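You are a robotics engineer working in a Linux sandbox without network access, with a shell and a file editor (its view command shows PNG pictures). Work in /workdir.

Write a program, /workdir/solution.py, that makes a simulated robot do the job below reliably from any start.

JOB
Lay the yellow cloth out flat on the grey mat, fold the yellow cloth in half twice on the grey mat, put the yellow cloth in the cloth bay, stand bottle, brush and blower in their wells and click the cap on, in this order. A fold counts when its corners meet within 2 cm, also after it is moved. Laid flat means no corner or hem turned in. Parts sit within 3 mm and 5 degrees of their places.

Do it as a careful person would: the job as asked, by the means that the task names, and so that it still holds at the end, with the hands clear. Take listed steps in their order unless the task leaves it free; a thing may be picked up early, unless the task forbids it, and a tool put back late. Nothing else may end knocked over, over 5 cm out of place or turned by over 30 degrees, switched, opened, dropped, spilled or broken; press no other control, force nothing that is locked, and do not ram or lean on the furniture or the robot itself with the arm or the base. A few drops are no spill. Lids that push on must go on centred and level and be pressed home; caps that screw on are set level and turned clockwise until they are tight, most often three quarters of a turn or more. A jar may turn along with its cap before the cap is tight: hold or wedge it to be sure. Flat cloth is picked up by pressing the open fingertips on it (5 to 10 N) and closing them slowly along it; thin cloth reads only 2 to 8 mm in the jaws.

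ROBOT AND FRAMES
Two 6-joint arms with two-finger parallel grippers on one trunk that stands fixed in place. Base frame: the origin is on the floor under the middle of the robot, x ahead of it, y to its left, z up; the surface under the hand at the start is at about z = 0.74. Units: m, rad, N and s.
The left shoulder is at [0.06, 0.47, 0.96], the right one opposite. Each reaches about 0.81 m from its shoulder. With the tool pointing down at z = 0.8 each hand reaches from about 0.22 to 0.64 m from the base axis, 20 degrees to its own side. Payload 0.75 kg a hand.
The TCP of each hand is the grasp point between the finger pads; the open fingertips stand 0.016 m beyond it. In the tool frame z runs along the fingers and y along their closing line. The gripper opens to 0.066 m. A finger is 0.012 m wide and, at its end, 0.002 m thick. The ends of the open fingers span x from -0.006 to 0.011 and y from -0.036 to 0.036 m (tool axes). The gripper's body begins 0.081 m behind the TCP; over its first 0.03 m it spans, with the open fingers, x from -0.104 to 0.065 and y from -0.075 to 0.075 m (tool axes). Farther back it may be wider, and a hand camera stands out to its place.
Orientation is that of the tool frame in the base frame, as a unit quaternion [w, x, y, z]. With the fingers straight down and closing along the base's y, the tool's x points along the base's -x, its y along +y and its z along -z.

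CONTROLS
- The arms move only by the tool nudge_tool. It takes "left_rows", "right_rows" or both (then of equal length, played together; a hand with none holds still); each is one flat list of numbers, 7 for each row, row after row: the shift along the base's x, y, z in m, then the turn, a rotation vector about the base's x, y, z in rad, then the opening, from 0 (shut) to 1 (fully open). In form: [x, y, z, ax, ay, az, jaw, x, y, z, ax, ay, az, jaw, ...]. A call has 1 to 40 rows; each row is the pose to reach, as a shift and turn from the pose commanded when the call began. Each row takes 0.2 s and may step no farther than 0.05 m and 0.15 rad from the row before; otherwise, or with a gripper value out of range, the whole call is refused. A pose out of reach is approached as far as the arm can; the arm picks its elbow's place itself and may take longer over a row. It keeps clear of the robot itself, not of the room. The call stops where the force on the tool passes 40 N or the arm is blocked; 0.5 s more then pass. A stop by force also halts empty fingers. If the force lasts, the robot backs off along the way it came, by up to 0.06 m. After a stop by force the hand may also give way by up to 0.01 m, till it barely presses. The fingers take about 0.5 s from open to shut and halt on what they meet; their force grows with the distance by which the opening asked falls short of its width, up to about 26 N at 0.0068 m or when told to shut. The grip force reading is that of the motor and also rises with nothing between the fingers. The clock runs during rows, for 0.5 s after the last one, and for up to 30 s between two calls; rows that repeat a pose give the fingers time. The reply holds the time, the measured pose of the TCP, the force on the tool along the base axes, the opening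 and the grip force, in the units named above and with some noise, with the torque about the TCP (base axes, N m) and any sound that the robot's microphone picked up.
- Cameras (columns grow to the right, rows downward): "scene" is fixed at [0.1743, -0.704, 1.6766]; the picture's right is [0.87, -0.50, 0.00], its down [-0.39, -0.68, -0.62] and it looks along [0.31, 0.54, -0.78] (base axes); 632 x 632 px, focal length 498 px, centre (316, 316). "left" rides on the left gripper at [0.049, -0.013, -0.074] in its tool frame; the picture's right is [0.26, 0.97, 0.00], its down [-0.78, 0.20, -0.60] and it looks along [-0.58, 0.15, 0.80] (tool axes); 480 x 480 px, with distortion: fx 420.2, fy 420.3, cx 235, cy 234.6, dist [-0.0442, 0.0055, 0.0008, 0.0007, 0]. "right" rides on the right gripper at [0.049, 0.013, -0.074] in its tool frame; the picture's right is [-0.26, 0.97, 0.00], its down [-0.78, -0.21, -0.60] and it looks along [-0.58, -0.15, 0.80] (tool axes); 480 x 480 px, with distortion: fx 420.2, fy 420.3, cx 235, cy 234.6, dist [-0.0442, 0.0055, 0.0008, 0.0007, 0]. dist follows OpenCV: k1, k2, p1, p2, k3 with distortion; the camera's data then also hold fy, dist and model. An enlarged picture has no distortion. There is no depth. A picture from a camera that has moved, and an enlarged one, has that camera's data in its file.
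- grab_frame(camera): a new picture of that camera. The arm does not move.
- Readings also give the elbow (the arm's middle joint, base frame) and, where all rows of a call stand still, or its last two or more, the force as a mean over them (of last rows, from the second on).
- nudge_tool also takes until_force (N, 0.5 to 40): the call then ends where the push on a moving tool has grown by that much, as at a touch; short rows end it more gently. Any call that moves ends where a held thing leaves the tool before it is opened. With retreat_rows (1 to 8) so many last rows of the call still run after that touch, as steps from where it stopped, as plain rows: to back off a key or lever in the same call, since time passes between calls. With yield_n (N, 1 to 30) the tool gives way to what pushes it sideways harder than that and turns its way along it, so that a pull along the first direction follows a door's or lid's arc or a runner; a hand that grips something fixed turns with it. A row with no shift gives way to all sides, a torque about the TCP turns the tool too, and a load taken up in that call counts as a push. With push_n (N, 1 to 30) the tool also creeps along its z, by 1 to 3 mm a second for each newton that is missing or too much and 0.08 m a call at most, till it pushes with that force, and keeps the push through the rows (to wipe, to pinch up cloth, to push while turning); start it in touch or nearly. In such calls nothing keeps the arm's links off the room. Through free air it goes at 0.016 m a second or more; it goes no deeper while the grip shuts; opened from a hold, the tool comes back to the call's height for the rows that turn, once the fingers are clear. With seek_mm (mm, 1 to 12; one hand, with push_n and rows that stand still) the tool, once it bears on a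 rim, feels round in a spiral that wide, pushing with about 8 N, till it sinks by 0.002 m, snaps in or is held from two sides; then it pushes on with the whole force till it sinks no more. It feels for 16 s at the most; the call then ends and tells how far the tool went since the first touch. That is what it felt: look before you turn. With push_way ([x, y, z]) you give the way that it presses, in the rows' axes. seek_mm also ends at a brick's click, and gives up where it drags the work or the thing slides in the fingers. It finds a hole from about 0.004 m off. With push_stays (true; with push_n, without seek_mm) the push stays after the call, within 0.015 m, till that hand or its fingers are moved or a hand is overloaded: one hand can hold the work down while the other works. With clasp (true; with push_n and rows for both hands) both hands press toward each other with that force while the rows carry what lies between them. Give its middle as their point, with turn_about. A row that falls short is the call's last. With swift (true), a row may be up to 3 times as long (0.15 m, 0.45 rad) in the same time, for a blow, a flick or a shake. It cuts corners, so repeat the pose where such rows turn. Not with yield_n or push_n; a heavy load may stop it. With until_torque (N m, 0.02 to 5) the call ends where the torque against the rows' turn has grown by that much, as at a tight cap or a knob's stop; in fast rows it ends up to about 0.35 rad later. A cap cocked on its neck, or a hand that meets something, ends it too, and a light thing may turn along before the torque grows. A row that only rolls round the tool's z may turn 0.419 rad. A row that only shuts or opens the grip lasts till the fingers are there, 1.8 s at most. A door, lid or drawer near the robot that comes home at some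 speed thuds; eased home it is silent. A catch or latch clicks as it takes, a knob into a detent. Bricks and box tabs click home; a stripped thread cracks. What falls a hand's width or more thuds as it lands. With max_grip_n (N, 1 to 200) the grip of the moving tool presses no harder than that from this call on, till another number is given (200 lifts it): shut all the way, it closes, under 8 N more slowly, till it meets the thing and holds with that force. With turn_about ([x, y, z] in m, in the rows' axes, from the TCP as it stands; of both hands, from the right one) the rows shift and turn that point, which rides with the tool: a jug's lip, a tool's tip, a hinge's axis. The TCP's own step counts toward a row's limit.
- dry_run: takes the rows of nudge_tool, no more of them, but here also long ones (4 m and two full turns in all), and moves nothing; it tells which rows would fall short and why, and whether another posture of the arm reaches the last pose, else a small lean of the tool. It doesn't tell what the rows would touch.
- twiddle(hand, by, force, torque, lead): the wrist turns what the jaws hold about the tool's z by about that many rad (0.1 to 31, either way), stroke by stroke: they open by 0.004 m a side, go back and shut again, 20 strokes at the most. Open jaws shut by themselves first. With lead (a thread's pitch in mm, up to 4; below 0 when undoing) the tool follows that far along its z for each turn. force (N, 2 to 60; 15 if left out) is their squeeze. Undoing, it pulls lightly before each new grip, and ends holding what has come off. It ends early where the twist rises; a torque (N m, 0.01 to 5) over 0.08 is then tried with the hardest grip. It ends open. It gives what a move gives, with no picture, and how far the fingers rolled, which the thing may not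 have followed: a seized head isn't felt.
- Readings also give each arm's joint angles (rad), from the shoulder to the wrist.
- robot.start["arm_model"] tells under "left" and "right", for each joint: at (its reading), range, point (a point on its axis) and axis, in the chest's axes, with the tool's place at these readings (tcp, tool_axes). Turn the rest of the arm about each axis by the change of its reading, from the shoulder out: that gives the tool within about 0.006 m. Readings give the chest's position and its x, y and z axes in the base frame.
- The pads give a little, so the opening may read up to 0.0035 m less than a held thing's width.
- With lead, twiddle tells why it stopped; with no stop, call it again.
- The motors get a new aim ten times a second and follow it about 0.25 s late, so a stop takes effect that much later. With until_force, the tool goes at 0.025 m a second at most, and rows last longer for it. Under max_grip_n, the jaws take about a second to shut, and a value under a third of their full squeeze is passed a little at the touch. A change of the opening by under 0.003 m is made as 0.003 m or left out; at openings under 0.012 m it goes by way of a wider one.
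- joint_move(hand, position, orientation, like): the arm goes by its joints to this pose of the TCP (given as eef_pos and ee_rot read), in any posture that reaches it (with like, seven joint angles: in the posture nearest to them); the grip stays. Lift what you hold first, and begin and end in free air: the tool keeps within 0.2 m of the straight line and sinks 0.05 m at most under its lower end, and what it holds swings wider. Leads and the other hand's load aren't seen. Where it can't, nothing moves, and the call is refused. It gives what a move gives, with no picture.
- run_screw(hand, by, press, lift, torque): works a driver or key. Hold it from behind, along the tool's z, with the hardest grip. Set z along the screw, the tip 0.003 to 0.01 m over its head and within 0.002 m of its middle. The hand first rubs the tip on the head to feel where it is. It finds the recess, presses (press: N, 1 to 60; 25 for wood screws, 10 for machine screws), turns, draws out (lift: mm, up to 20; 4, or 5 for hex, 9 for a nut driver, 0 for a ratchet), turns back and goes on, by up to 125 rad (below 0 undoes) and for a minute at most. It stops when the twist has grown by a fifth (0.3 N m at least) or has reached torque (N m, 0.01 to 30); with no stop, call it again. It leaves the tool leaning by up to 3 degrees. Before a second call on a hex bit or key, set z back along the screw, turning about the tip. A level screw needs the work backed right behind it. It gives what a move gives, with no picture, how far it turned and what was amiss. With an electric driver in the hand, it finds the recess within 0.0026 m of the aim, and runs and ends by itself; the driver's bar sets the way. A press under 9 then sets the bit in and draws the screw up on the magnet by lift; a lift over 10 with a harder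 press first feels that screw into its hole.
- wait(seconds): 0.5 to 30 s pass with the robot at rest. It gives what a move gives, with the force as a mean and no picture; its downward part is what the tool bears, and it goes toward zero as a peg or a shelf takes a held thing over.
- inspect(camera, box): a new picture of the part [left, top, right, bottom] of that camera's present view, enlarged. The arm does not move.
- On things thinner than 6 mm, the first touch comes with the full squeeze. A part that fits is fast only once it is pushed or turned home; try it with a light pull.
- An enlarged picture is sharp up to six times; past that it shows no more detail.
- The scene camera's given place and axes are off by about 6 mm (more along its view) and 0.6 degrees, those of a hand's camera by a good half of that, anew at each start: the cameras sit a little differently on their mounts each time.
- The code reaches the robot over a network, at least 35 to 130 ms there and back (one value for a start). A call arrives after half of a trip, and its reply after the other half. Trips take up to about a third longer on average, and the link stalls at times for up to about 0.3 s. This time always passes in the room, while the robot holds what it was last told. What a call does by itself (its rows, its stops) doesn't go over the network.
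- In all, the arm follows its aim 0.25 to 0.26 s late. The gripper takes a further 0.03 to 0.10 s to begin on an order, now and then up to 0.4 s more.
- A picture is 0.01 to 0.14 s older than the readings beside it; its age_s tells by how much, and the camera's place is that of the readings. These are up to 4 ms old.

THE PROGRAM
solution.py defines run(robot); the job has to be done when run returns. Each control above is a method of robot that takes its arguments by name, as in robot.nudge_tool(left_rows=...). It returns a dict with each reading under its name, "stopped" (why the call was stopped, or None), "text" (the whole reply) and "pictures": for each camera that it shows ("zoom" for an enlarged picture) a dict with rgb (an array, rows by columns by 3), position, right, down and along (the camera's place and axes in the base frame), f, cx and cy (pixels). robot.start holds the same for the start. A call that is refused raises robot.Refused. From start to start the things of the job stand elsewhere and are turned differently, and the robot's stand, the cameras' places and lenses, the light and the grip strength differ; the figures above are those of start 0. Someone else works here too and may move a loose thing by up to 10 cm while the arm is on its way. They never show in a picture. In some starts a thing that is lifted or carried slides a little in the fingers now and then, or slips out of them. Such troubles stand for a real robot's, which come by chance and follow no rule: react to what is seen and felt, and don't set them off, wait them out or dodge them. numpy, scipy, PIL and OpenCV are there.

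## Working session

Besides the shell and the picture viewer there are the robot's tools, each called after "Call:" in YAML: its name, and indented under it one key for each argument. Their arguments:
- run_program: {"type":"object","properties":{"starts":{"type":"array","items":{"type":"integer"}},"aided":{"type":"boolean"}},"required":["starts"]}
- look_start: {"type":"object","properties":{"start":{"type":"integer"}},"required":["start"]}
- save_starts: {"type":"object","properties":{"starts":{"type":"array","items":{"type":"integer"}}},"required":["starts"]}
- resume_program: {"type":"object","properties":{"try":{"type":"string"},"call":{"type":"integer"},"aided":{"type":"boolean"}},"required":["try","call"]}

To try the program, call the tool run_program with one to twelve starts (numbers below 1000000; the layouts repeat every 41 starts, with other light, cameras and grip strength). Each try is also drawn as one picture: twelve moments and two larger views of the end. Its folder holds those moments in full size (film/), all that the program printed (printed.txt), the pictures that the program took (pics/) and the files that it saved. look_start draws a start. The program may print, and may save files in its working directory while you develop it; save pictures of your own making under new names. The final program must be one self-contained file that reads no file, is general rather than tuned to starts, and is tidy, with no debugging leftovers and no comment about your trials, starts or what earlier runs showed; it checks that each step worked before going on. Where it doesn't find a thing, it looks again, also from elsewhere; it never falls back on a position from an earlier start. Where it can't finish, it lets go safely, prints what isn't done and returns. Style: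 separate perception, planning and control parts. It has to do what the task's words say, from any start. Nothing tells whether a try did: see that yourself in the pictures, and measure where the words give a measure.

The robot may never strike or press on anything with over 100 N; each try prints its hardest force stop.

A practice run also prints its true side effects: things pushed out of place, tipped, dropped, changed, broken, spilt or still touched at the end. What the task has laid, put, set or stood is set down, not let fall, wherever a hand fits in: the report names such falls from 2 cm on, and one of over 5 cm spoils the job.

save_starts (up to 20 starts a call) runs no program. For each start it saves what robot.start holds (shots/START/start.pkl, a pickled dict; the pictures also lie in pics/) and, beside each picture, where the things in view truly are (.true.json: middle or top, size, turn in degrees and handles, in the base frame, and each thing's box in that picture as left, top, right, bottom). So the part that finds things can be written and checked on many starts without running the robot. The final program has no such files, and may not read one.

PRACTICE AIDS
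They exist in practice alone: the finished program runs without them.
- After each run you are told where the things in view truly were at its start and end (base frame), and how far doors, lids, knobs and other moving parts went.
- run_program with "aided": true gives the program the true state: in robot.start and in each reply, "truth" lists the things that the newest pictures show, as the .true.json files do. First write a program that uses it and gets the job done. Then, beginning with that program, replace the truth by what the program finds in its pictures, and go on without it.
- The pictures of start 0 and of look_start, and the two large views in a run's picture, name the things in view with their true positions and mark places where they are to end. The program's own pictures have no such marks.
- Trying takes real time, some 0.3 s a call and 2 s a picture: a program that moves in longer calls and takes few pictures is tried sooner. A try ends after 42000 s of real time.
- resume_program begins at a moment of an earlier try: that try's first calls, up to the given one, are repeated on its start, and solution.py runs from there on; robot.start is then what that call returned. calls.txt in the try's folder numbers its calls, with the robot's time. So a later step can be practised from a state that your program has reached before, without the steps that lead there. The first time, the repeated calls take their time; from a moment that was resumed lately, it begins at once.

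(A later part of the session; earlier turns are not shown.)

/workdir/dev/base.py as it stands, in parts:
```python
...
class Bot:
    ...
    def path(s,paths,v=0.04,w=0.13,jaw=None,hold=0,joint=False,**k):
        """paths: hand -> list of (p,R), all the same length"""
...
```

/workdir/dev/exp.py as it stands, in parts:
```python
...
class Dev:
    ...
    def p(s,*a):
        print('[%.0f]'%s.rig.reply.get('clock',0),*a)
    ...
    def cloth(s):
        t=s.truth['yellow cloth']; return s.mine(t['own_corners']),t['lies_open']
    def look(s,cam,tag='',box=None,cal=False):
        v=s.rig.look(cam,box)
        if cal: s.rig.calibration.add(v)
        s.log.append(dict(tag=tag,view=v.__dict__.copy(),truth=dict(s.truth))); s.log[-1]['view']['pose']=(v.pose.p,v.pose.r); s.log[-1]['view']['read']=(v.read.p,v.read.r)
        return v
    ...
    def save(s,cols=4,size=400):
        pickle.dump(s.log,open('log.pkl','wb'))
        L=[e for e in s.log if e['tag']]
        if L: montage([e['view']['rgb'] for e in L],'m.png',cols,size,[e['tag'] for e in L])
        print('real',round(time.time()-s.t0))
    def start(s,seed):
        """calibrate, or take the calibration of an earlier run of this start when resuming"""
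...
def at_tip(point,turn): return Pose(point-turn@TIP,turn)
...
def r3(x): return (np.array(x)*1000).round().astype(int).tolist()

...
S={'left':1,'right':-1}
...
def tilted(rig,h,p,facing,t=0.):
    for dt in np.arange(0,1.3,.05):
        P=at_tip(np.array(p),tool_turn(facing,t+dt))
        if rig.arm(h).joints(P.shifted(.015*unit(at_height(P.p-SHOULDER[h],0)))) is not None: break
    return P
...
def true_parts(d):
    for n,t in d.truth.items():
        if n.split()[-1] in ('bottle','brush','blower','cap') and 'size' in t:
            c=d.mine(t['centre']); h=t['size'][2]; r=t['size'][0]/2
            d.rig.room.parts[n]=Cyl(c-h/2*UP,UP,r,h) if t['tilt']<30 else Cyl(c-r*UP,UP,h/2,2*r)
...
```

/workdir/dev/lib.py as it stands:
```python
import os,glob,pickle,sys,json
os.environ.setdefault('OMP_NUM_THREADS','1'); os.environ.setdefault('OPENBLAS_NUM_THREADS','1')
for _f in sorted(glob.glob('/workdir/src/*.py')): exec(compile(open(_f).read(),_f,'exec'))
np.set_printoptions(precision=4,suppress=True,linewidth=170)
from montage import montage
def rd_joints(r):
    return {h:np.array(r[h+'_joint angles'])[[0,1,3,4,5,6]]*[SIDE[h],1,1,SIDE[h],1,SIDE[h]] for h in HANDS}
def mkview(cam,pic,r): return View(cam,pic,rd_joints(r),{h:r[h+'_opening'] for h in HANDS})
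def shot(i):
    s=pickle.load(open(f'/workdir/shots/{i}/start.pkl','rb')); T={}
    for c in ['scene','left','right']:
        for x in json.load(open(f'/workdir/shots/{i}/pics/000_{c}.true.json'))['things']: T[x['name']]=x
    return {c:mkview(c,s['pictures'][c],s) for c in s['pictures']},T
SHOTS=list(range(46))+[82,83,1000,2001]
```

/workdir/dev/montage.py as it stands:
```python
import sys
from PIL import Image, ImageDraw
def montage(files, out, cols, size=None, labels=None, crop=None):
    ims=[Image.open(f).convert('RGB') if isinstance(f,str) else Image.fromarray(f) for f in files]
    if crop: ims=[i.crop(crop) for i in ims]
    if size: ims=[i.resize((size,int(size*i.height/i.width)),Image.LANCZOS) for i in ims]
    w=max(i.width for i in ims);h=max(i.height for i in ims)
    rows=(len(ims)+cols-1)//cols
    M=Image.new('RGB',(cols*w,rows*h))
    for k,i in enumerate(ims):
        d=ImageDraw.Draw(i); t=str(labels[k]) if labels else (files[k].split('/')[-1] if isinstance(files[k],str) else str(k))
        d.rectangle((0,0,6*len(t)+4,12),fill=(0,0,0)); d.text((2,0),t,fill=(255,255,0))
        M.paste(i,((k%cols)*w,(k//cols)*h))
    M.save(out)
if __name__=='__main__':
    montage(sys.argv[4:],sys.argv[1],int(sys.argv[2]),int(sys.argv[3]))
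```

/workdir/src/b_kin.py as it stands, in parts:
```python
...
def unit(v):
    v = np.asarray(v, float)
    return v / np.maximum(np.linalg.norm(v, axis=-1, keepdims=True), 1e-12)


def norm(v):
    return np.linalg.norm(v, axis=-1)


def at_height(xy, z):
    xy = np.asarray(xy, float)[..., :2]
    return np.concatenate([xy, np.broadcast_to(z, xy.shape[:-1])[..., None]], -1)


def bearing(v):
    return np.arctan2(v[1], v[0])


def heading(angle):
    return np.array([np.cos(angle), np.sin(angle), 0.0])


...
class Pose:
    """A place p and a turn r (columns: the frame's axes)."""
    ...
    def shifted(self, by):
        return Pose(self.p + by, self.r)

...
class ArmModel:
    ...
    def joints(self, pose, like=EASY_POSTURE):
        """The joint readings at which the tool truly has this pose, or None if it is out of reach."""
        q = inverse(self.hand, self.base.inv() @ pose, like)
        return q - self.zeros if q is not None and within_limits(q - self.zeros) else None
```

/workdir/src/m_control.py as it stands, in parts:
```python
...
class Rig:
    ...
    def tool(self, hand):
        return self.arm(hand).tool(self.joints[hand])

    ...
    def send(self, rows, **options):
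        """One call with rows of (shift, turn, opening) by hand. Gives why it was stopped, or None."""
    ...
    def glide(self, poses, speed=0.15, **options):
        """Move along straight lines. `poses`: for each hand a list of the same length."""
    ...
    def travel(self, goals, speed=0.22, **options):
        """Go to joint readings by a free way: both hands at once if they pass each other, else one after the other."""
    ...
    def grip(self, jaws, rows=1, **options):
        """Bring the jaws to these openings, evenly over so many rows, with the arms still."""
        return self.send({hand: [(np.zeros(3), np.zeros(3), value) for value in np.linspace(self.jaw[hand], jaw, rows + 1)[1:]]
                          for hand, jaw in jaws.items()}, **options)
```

View /workdir/dev/m1.png

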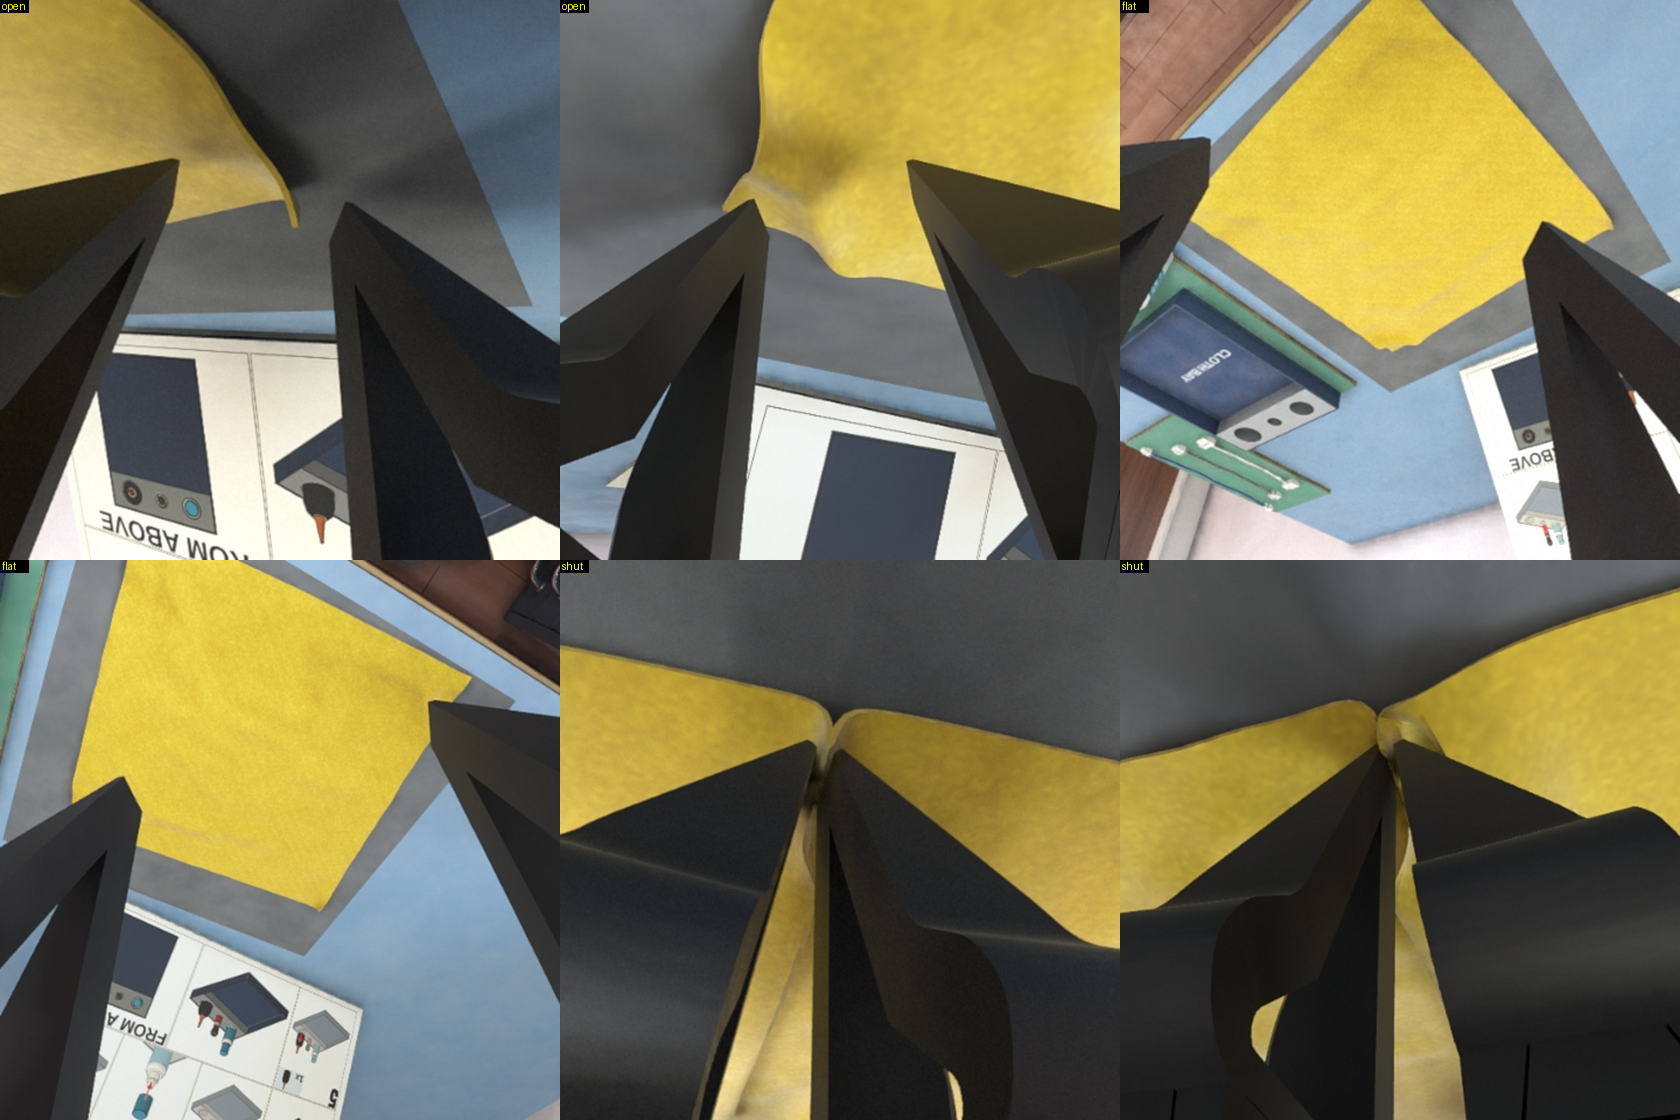

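```bash
cd /workdir/dev; python - <<'EOF'
import pickle,cv2,numpy as np
from montage import montage
M=pickle.load(open('/workdir/runs/017_start2/log.pkl','rb'))
for e in M[:8]: print(e['tag'],e['view']['camera'],e['truth']['yellow cloth']['own_corners'],e['view']['opening'])
T=[e for e in M if e['tag']]
for a,b in ((0,2),(1,3)):
    A,B=[cv2.GaussianBlur(T[i]['view']['rgb'][:48,100:380].astype(np.float32).mean(2),(0,0),2) for i in (a,b)]
    print(cv2.phaseCorrelate(A-cv2.GaussianBlur(A,(0,0),12),B-cv2.GaussianBlur(B,(0,0),12)))
def st(e):
    x=e['view']['rgb'].astype(np.float32); return x
montage([T[i]['view']['rgb'][:300,60:420] for i in (1,3,0,2)],'m1.png',2,720,['a','b','c','d'])
EOF
sed -n 64,90p ../runs/017_start2/calls.txt
```

```text
 left [[0.309, -0.286, 0.741], [0.613, -0.255, 0.743], [0.595, 0.049, 0.752], [0.287, 0.027, 0.744]] {'left': 0.0659, 'right': 0.0659}
 scene [[0.309, -0.286, 0.741], [0.613, -0.255, 0.743], [0.595, 0.049, 0.752], [0.287, 0.027, 0.744]] {'left': 0.0659, 'right': 0.0659}
pressed left [[0.31, -0.286, 0.741], [0.613, -0.255, 0.743], [0.595, 0.049, 0.752], [0.287, 0.027, 0.744]] {'left': 0.0328, 'right': 0.0331}
pressed right [[0.31, -0.286, 0.741], [0.613, -0.255, 0.743], [0.595, 0.049, 0.752], [0.287, 0.027, 0.744]] {'left': 0.0328, 'right': 0.0331}
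shut left [[0.337, -0.292, 0.741], [0.599, -0.26, 0.743], [0.581, 0.051, 0.749], [0.3, 0.023, 0.744]] {'left': 0.002, 'right': 0.002}
shut right [[0.337, -0.292, 0.741], [0.599, -0.26, 0.743], [0.581, 0.051, 0.749], [0.3, 0.023, 0.744]] {'left': 0.002, 'right': 0.002}
 scene [[0.337, -0.292, 0.741], [0.599, -0.26, 0.743], [0.581, 0.051, 0.749], [0.3, 0.023, 0.744]] {'left': 0.002, 'right': 0.002}
up scene [[0.467, -0.283, 0.776], [0.46, -0.263, 0.762], [0.448, 0.045, 0.762], [0.432, 0.031, 0.759]] {'left': 0.002, 'right': 0.002}
((-8.479911272063447, 0.04655330603185348), -0.12659255994690788)
((-9.088966638101681, 0.17478498347053772), 0.03840501496085414)
64 102.8 s nudge_tool
65 102.9 s grab_frame
66 103.0 s grab_frame
67 105.7 s nudge_tool
68 108.7 s nudge_tool
69 110.2 s nudge_tool
70 111.2 s nudge_tool
71 112.1 s nudge_tool
72 113.3 s nudge_tool
73 113.3 s grab_frame
74 113.4 s grab_frame
75 115.6 s nudge_tool
76 115.6 s grab_frame
77 115.7 s grab_frame
78 115.7 s inspect
79 118.1 s nudge_tool
80 118.1 s inspect
81 120.8 s nudge_tool
82 122.3 s wait
83 122.4 s inspect
84 126.6 s nudge_tool
85 126.6 s inspect
86 128.6 s nudge_tool
87 130.8 s nudge_tool
88 133.8 s nudge_tool
89 133.8 s grab_frame
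90 133.9 s grab_frame
```

View /workdir/dev/m1.png

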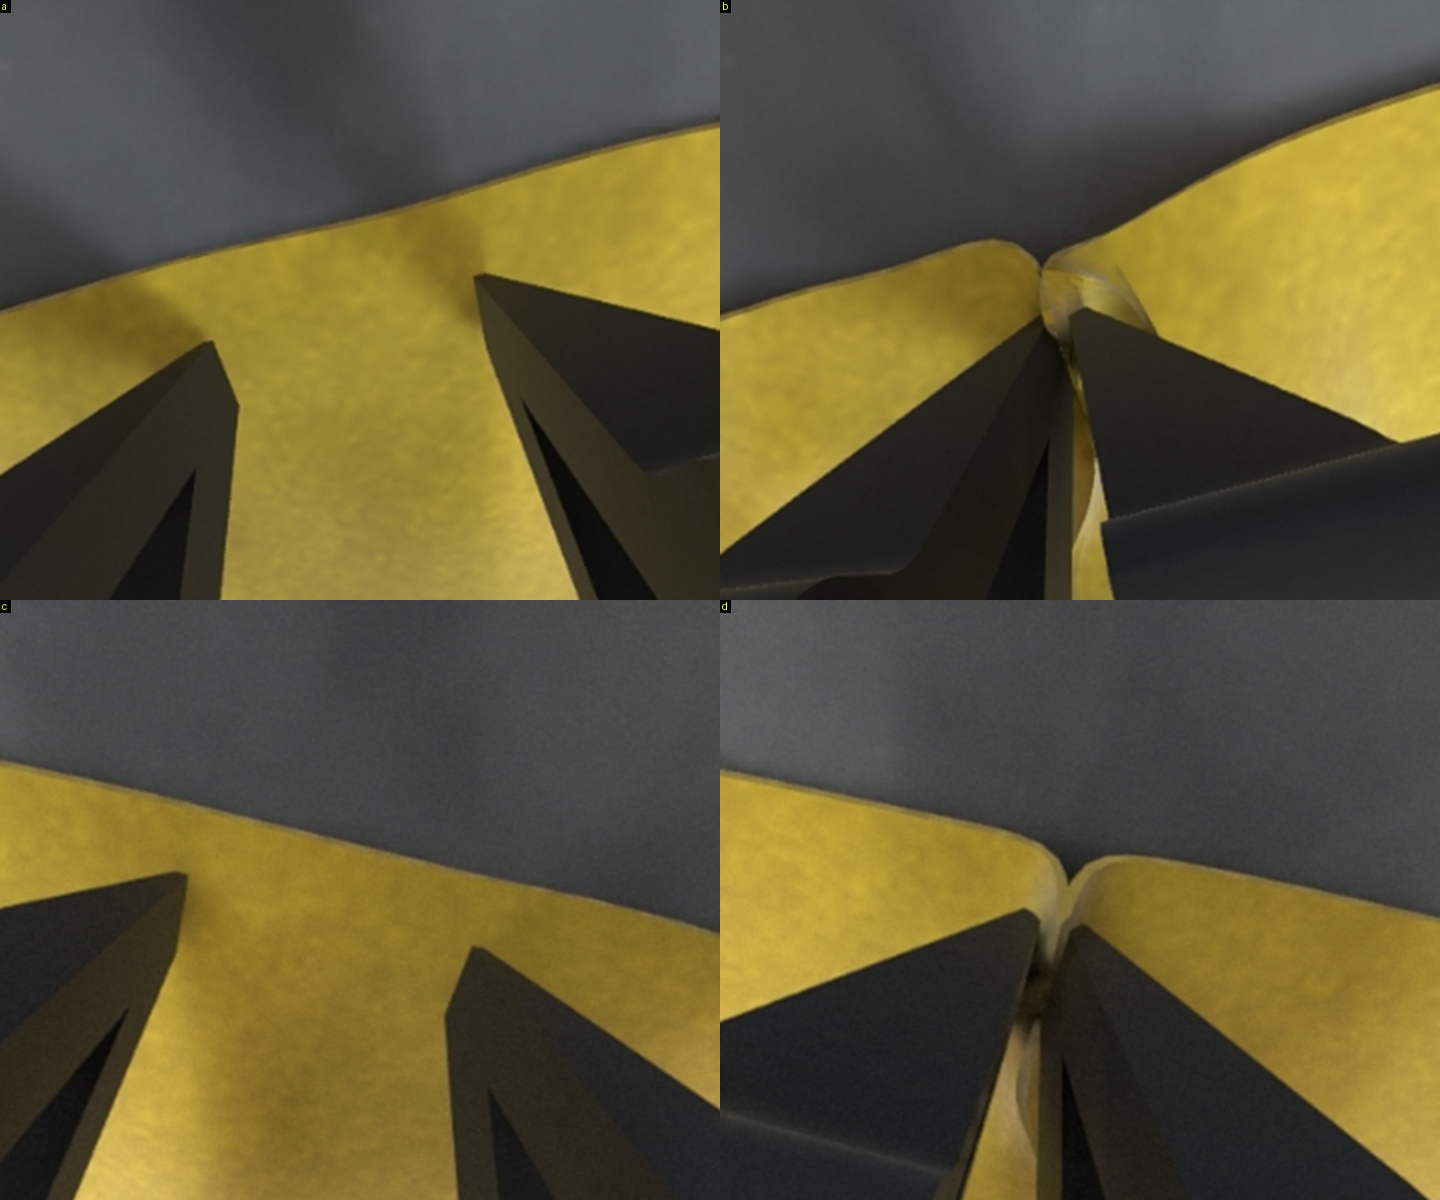

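```bash
cd /workdir; cat > solution.py <<'EOF'
import sys; sys.path.insert(0,'/workdir/dev')
from exp import *
def run(robot):
    d=Dev(robot); rig=d.rig
    def cl(): d.look('left'); return d.cloth()[0]
    try:
        d.start(2); cal=rig.calibration; d.look('scene'); true_parts(d); K={'left':2,'right':1}; N={'left':3,'right':0}
        for n,(off,jaw,push,rows,keep) in enumerate([(0,.5,3,10,1),(.05,.75,3,10,1),(-.05,.5,2,8,0),(.02,1.,3,10,0),(-.03,.35,3,6,0)]):
            C=at_height(cl(),TABLE); G={}; ey=unit(C[2]+C[3]-C[0]-C[1]); ex=np.cross(ey,UP)
            for h in HANDS:
                g=(C[K[h]]+C[N[h]])/2-S[h]*.012*ey+off*ex; G[h]=(g,tilted(rig,h,g,bearing(-S[h]*ey),.1).r)
            if n==0: rig.travel({h:rig.arm(h).joints(at_tip(g+.03*UP,R)) for h,(g,R) in G.items()},jaws={h:jaw for h in G})
            else: rig.glide({h:[at_tip(g+.025*UP,R)] for h,(g,R) in G.items()},.1,jaws={h:jaw for h in G})
            rig.glide({h:[at_tip(g+.003*UP,R)] for h,(g,R) in G.items()},.05)
            o=dict(push_n=push,push_way=[0,0,-1])
            rig.grip({h:jaw for h in G},3,**o); f=[float(rig.force[h][2]) for h in G]
            def ramp(a,b,rows,**o): rig.send({h:[(np.array([0,0,1e-4*(k%2)]),np.zeros(3),a+(b-a)*min(1,(k+1)/rows)) for k in range(rows+1)] for h in G},**o)
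            ramp(jaw,0,rows,**(o if keep else {})); [d.look(h,'shut%d'%n) for h in G]; D=d.cloth()[0]
            d.p((jaw,push,rows,keep),f,'L',r3((D-C)[[3,2]]@ex),'R',r3((D-C)[[0,1]]@ex),list(rig.opening.values()),[r3((rig.tip(h)-G[h][0])@ex) for h in G])
            ramp(0,jaw,4,**o)
            rig.glide({h:[rig.tool(h).shifted(.025*UP)] for h in G},.1); D=cl(); d.p('  after L',r3((D-C)[[3,2]]@ex),'R',r3((D-C)[[0,1]]@ex),r3(norm(D-np.roll(D,-1,0))))
    finally: d.save(4,340)
EOF
```

```text
(no output)
```

Call:
resume_program:
  try: "013_start2"
  call: 64
  aided: true

```text
start 2: the program ran to its end; ended at 196 s after 52 calls; force stops 0; side effects: none; picture: runs/018_start2/film.png
truly, at the start (base frame, m): yellow cloth middle [0.498, 0.123, 0.76], its own corners [[0.409, 0.2, 0.75], [0.433, 0.126, 0.741], [0.521, 0.012, 0.742], [0.519, 0.205, 0.752]], 24% lying open; cloth bay top [0.473, -0.47, 0.752], turned -90.0 degrees; screen cleaner bottle middle [0.323, -0.343, 0.799], turned 158.0 degrees; red vent brush middle [0.329, -0.498, 0.79], turned -90.0 degrees; black dust blower middle [0.329, -0.565, 0.798], turned -90.0 degrees; blue spray cap middle [0.329, -0.44, 0.762], turned -90.0 degrees; cleaning board middle [0.467, -0.47, 0.744], turned -90.0 degrees; blue cleaning case middle [0.502, -0.47, 0.762], turned -90.0 degrees; white lead plug middle [0.596, -0.643, 0.752], turned 0.0 degrees
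truly, at the end (base frame, m): yellow cloth middle [0.469, -0.12, 0.743], its own corners [[0.346, -0.293, 0.742], [0.616, -0.256, 0.742], [0.596, 0.047, 0.749], [0.307, 0.017, 0.744]], 91% lying open; grey mat top [0.485, -0.12, 0.74], turned -90.0 degrees; cloth bay top [0.473, -0.47, 0.752], turned -90.0 degrees; screen cleaner bottle middle [0.323, -0.343, 0.799], turned 158.0 degrees; red vent brush middle [0.329, -0.498, 0.79], turned -90.0 degrees; black dust blower middle [0.329, -0.565, 0.798], turned -90.0 degrees; blue spray cap middle [0.329, -0.44, 0.762], turned -90.0 degrees; cleaning board middle [0.467, -0.47, 0.744], turned -90.0 degrees; blue cleaning case middle [0.502, -0.47, 0.762], turned -90.0 degrees; leaflet middle [0.814, -0.009, 0.873], turned -95.0 degrees; white lead plug middle [0.596, -0.643, 0.752], turned 0.0 degrees; white lead middle [0.69, -0.643, 0.751]
[114] (0.5, 3, 10, 1) [6.29, 6.97] L [17, -9] R [25, -17] [0.002, 0.002] [5, 2]
[118]   after L [3, -5] R [22, -6] [277, 305, 300, 315]
[130] (0.75, 3, 10, 1) [4.35, 5.8] L [13, -20] R [29, -16] [0.0082, 0.0027] [5, 5]
[138]   after L [12, 1] R [29, 3] [252, 303, 289, 316]
[145] (0.5, 2, 8, 0) [4.52, 4.46] L [20, 0] R [-6, 1] [0.0023, 0.0] [2, 3]
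[154]   after L [3, 0] R [-17, 1] [269, 303, 286, 313]
[167] (1.0, 3, 10, 0) [6.77, 6.33] L [25, -28] R [34, -25] [0.0051, 0.0062] [4, 7]
[180]   after L [1, 5] R [11, 5] [264, 304, 291, 313]
[187] (0.35, 3, 6, 0) [4.51, 4.48] L [8, 0] R [1, 0] [0.0, 0.0] [4, 1]
[196]   after L [0, 0] R [-9, 0] [273, 304, 291, 312]
real 937
```

View /workdir/runs/018_start2/m.png

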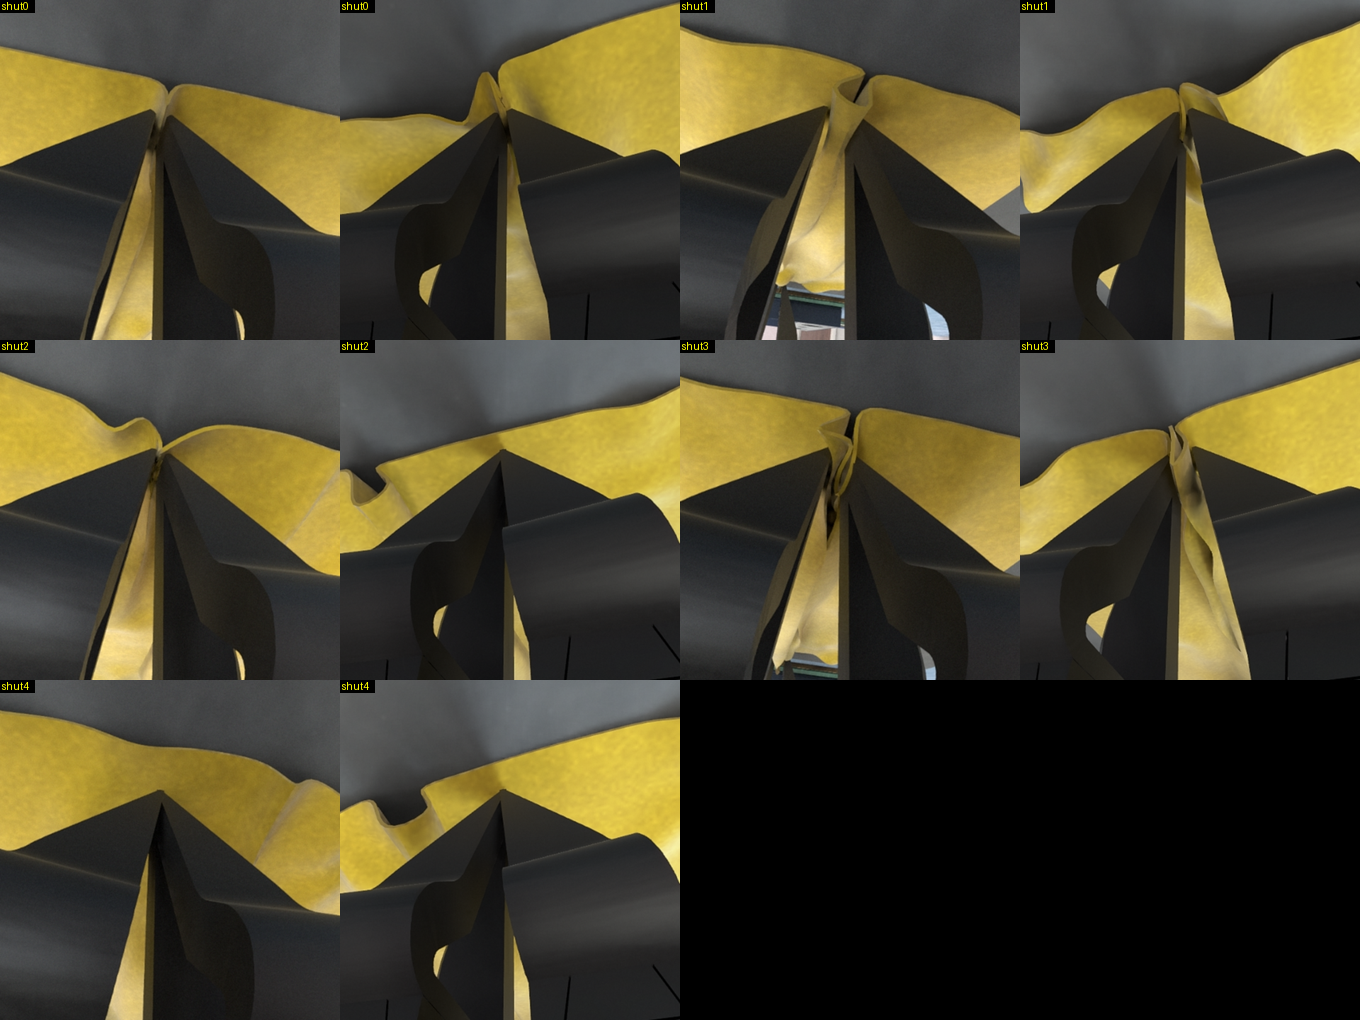

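```bash
cd /workdir/dev; python - <<'EOF'
from lib import *
import glob
for f in sorted(glob.glob('/workdir/runs/0[01]*/log.pkl')):
    if '005' in f or int(f.split('/')[3][:3])>11: continue
    L=pickle.load(open(f,'rb'))
    try: print(f.split('/')[3],[(e['tag'],e['view']['camera'][0]) for e in L if e['tag']])
    except Exception as e: print(f,e)
S=set()
for i in range(41):
    V,T=shot(i); c=T.get('yellow cloth')
    if c is None: print(i,'none'); continue
    m=np.array(c['centre']); D=np.array(c['own_corners'])-m
    print(i,(m[:2]*1000).round(),round(T['cloth bay']['top'][1]+.35,2) if 'cloth bay' in T else None,[(int(norm(d[:2])*1000),int(np.degrees(bearing(d))),int((d[2]+m[2]-.74)*1000)) for d in D],c['lies_open'])
EOF
```

```text
007_start20 [('heap', 'l')]
008_start20 [('heap', 'l'), ('pressed', 'l'), ('shut', 'l'), ('lift .1', 's'), ('lift .3', 's'), ('r .3', 'r'), ('lift .48', 's'), ('r .48', 'r'), ('laid', 's'), ('r laid', 'r'), ('laid', 'l')]
009_start3 [('heap', 'l')]
009_start38 [('heap', 'l')]
009_start7 [('heap', 'l')]
009_start9 [('heap', 'l')]
010_start16 [('heap', 'l'), ('pressed', 'l'), ('shut', 'l'), ('dragged', 'l'), ('pressed', 'r'), ('pressed', 'l'), ('shut', 'r'), ('shut', 'l'), ('lifted', 's')]
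010_start2 [('heap', 'l'), ('pressed', 'l'), ('shut', 'l'), ('dragged', 'l'), ('pressed', 'r'), ('pressed', 'l'), ('shut', 'r'), ('shut', 'l'), ('lifted', 's'), ('taut', 's'), ('laid', 's'), ('flat', 'r'), ('flat', 'l')]
010_start24 [('heap', 'l'), ('pressed', 'l'), ('shut', 'l'), ('dragged', 'l'), ('pressed', 'r'), ('pressed', 'l'), ('shut', 'r'), ('shut', 'l'), ('lifted', 's')]
010_start3 [('heap', 'l'), ('pressed', 'l'), ('shut', 'l'), ('dragged', 'l'), ('pressed', 'r'), ('pressed', 'l'), ('shut', 'r'), ('shut', 'l'), ('lifted', 's'), ('taut', 's'), ('laid', 's'), ('flat', 'r'), ('flat', 'l')]
010_start38 [('heap', 'l'), ('pressed', 'l'), ('shut', 'l'), ('dragged', 'l'), ('pressed', 'r'), ('pressed', 'l'), ('shut', 'r'), ('shut', 'l'), ('lifted', 's'), ('taut', 's'), ('laid', 's'), ('flat', 'r'), ('flat', 'l')]
010_start7 [('heap', 'l'), ('pressed', 'l'), ('shut', 'l'), ('dragged', 'l'), ('pressed', 'r'), ('pressed', 'l'), ('shut', 'r'), ('shut', 'l'), ('lifted', 's'), ('taut', 's'), ('laid', 's'), ('flat', 'r'), ('flat', 'l')]
011_start2 [('taut', 's'), ('laid', 's'), ('open', 'l'), ('open', 'r'), ('flat', 'l'), ('flat', 'r')]
0 [488. 143.] -0.12 [(112, 140, 7), (68, 178, 1), (120, -66, 1), (102, 72, 1)] 0.21
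1 [542. 270.] -0.12 [(108, 168, 10), (74, -122, 1), (103, -36, 1), (109, 102, 1)] 0.21
2 [498. 123.] -0.12 [(117, 139, 10), (65, 177, 1), (113, -78, 2), (84, 75, 12)] 0.24
3 [528. 272.] -0.07 [(114, 142, 5), (100, -164, 1), (113, -45, 2), (112, 76, 1)] 0.24
4 [505. 271.] -0.12 [(101, 141, 6), (64, -162, 1), (117, -74, 1), (106, 79, 1)] 0.2
5 [557. 200.] -0.12 [(110, 152, 8), (68, -159, 1), (106, -44, 1), (114, 81, 1)] 0.23
6 [553. 305.] -0.07 [(129, 173, 14), (88, -141, 3), (91, -31, 2), (135, 76, 1)] 0.28
7 [580. 338.] -0.02 [(119, 168, 7), (78, -149, 1), (112, -52, 2), (100, 77, 1)] 0.28
8 [563. 185.] -0.12 [(112, 140, 9), (81, -170, 2), (97, -58, 1), (115, 87, 1)] 0.26
9 [527. 246.] -0.07 [(118, 141, 14), (66, 172, 1), (111, -65, 4), (91, 63, 17)] 0.22
10 [464. 261.] -0.07 [(109, 142, 13), (67, 173, 1), (117, -85, 1), (88, 78, 15)] 0.22
11 [580. 243.] -0.12 [(109, 162, 12), (71, -128, 2), (124, -46, 1), (91, 109, 1)] 0.22
12 [496. 200.] -0.12 [(117, 139, 8), (81, -172, 1), (118, -76, 2), (93, 68, 28)] 0.25
13 [495. 179.] -0.12 [(115, 143, 1), (92, -164, 1), (98, -29, 1), (94, 89, 4)] 0.23
14 [481. 189.] -0.12 [(117, 172, 11), (89, -136, 4), (107, -15, 1), (105, 115, 2)] 0.23
15 [459. 200.] -0.12 [(98, 151, 2), (54, -152, 1), (101, -50, 12), (113, 93, 1)] 0.2
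16 [410. 174.] -0.17 [(103, 152, 7), (67, 180, 1), (119, -62, 3), (98, 88, 1)] 0.21
17 [496. 171.] -0.17 [(110, 160, 13), (73, -136, 1), (138, -47, 3), (93, 111, 1)] 0.23
18 [570. 221.] -0.12 [(112, 178, 4), (88, -126, 1), (114, -13, 3), (104, 113, 1)] 0.22
19 [486. 188.] -0.12 [(108, 143, 1), (90, -141, 1), (128, -45, 1), (106, 91, 1)] 0.22
20 [584. 185.] -0.12 [(102, 148, 5), (63, -176, 1), (108, -53, 1), (95, 100, 1)] 0.2
21 [537. 245.] -0.12 [(108, 156, 7), (76, -167, 1), (128, -60, 1), (89, 96, 1)] 0.23
22 [448. 125.] -0.17 [(108, 130, 6), (70, 178, 1), (126, -88, 2), (94, 75, 1)] 0.21
23 [543. 234.] -0.12 [(114, 178, 13), (70, -139, 1), (98, -16, 1), (101, 110, 1)] 0.23
24 [468. 249.] -0.07 [(119, 176, 7), (82, -136, 6), (127, -17, 5), (107, 104, 1)] 0.22
25 [496. 224.] -0.12 [(109, 158, 5), (64, -143, 2), (103, -32, 1), (116, 95, 1)] 0.21
26 [468. 117.] -0.17 [(113, 167, 9), (72, -142, 5), (93, -20, 1), (112, 103, 13)] 0.23
27 [416. 137.] -0.17 [(117, 151, 14), (65, -157, 1), (110, -45, 1), (103, 78, 1)] 0.22
28 [524. 204.] -0.07 [(115, 150, 11), (78, -167, 1), (137, -56, 1), (114, 74, 1)] 0.26
29 [511. 185.] -0.17 [(105, 160, 5), (90, -140, 1), (126, -58, 1), (94, 105, 1)] 0.21
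30 [537. 148.] -0.12 [(117, 147, 9), (91, -160, 1), (127, -53, 1), (102, 86, 13)] 0.24
31 [530. 106.] -0.17 [(121, 162, 9), (72, -145, 1), (123, -45, 4), (101, 88, 4)] 0.22
32 [403. 205.] -0.07 [(105, 150, 6), (65, -173, 1), (127, -65, 1), (111, 80, 1)] 0.22
33 [559. 194.] -0.12 [(115, 168, 7), (65, -138, 1), (112, -25, 1), (75, 106, 4)] 0.21
34 [422. 301.] -0.07 [(107, 138, 13), (66, 169, 1), (105, -77, 1), (99, 82, 16)] 0.21
35 [518. 118.] -0.12 [(113, 140, 8), (70, -166, 4), (111, -66, 1), (90, 75, 11)] 0.21
36 [548. 181.] -0.12 [(106, 148, 6), (63, -176, 1), (127, -63, 1), (108, 74, 1)] 0.22
37 [469. 141.] -0.17 [(110, 178, 9), (91, -123, 1), (114, -12, 3), (108, 113, 1)] 0.21
38 [383. 229.] -0.07 [(107, 142, 12), (66, 169, 1), (124, -84, 2), (86, 96, 10)] 0.21
39 [455. 106.] -0.17 [(119, 173, 8), (79, -143, 1), (108, -20, 1), (116, 89, 1)] 0.27
40 [479. 139.] -0.17 [(119, 178, 11), (82, -128, 1), (116, -17, 1), (109, 103, 1)] 0.22
```

```bash
cd /workdir/dev; cat >> lib.py <<'EOF'
def load_log(run):
    L=pickle.load(open(f'/workdir/runs/{run}/log.pkl','rb'))
    for e in L:
        v=View.__new__(View); v.__dict__.update(e['view']); v.pose=Pose(*v.pose); v.read=Pose(*v.read); e['v']=v
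    return L
def load_cal(seed):
    rough,err,cov,bay,pic,_=pickle.load(open(f'/workdir/dev/cal_{seed}.pkl','rb')); cal=Calibration(rough[:3],rough[3:]); cal.adopt(err); cal.covariance=cov; cal.bay=bay; return cal
EOF
python - <<'EOF'
from lib import *
I=[];N=[]
for run,tags in [('008_start20',['heap']),('009_start9',['heap']),('010_start16',['heap']),('010_start24',['heap']),('010_start2',['heap']),('010_start3',['heap','flat']),('010_start38',['heap','flat']),('010_start7',['heap','flat'])]:
    cal=load_cal(run.split('start')[1])
    for e in load_log(run):
        if e['tag'] in tags and e['v'].camera=='left':
            v=e['v']; im=v.rgb.copy(); C=cal.case(np.array(e['truth']['yellow cloth']['own_corners'])-np.r_[cal.bay,0])
            for k,p in enumerate(v.project(C)): cv2.circle(im,tuple(p.astype(int)),4,(255,0,0),1); cv2.putText(im,str(k),tuple(p.astype(int)+6),0,.5,(255,0,0),1)
            I.append(im); N.append(run+e['tag'])
montage(I,'m1.png',4,460,N)
EOF
```

```text
(no output)
```

View /workdir/dev/m1.png

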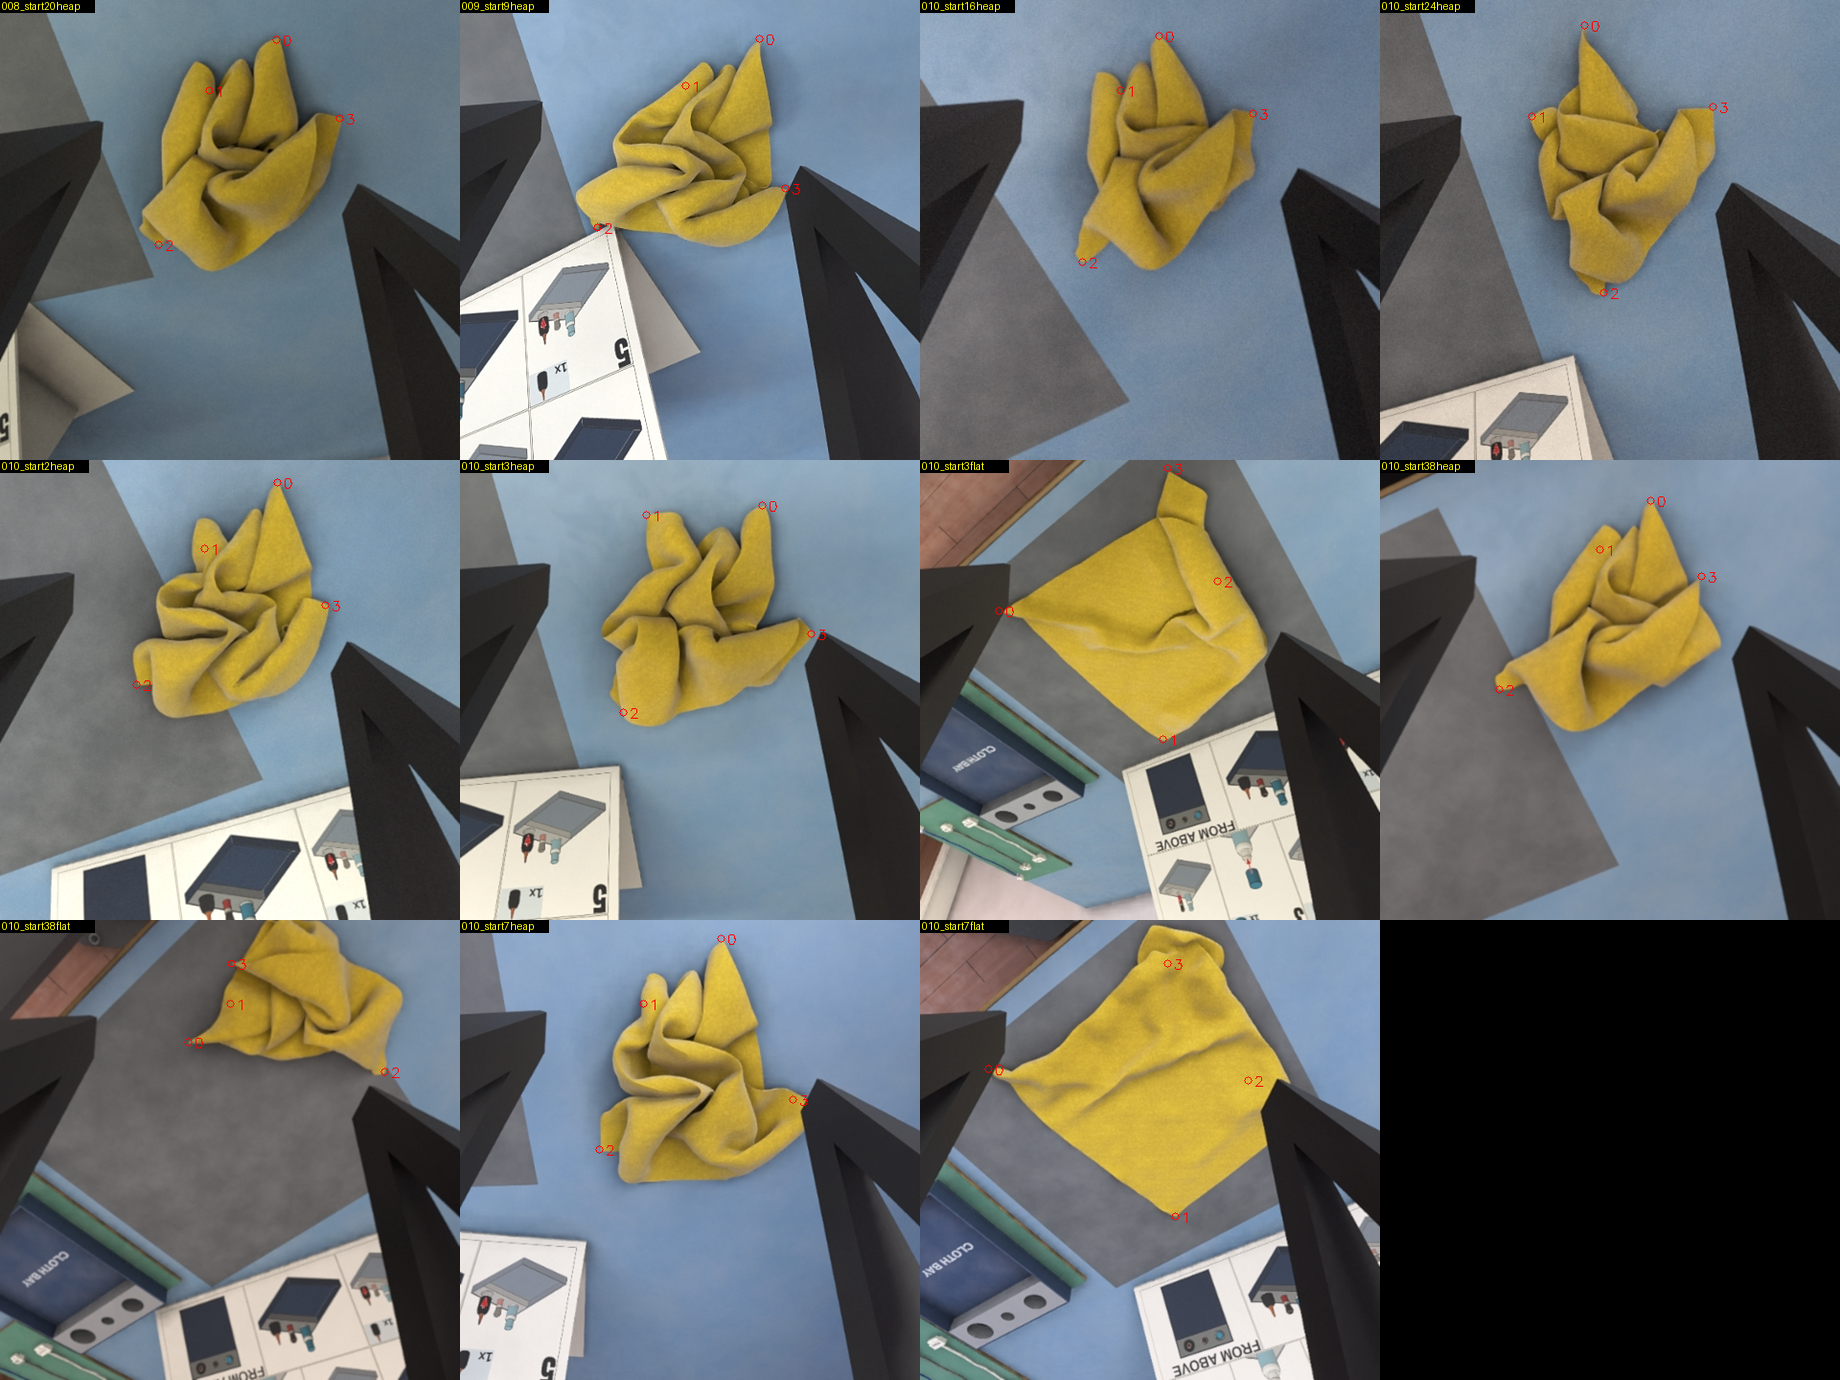

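```bash
cd /workdir/dev; python - <<'EOF'
from lib import *
I=[];N=[]
for i in range(41):
    V,T=shot(i); b=np.array(T['cloth bay']['top']); m=b[:2]+[.012,.35]
    l=T.get('leaflet')
    if l: 
        y=np.radians(l['yaw']+90); c=np.array(l['centre'][:2])-m; u=heading(y)[:2]; w=np.array([-u[1],u[0]])
        print(i,(c*1000).round(),l['yaw']+90,l['size'],'foot R',((c-.0965*u-.21*w)*1000).round(),'L',((c-.0965*u+.21*w)*1000).round())
names={}
for i in SHOTS:
    for n in shot(i)[1]: names[n]=names.get(n,0)+1
print(names)
for i in [1,4,6,9,11,13,16,19,22,27,32,34]:
    V,T=shot(i); I.append(V['scene'].rgb); N.append(str(i))
montage(I,'m1.png',4,480,N)
EOF
```

```text
1 [316. -39.] -8.0 [0.42, 0.193, 0.265] foot R [ 191. -234.] L [250. 182.]
5 [304. -42.] 6.0 [0.42, 0.193, 0.265] foot R [ 230. -261.] L [186. 157.]
9 [287.  56.] 16.0 [0.42, 0.193, 0.265] foot R [ 252. -172.] L [136. 231.]
11 [258.  49.] 11.0 [0.42, 0.193, 0.265] foot R [ 203. -176.] L [123. 237.]
13 [360. -68.] -9.0 [0.42, 0.193, 0.265] foot R [ 232. -260.] L [298. 155.]
15 [260.  32.] 6.0 [0.42, 0.193, 0.265] foot R [ 186. -187.] L [142. 231.]
16 [ 305. -130.] -9.0 [0.42, 0.193, 0.265] foot R [ 177. -322.] L [243.  93.]
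21 [283.  78.] 11.0 [0.42, 0.193, 0.265] foot R [ 228. -147.] L [148. 266.]
25 [334. -30.] -5.0 [0.42, 0.193, 0.265] foot R [ 220. -231.] L [256. 188.]
27 [277. -99.] 2.0 [0.42, 0.193, 0.265] foot R [ 188. -312.] L [173. 108.]
31 [274.  24.] 8.0 [0.42, 0.193, 0.265] foot R [ 208. -197.] L [149. 219.]
{'yellow cloth': 50, 'cloth bay': 50, 'screen cleaner bottle': 50, 'red vent brush': 50, 'black dust blower': 50, 'blue spray cap': 49, 'cleaning board': 50, 'blue cleaning case': 49, 'white lead plug': 12, 'leaflet': 12, 'grey mat': 40, 'grey lead plug': 4, 'white lead': 4}
```

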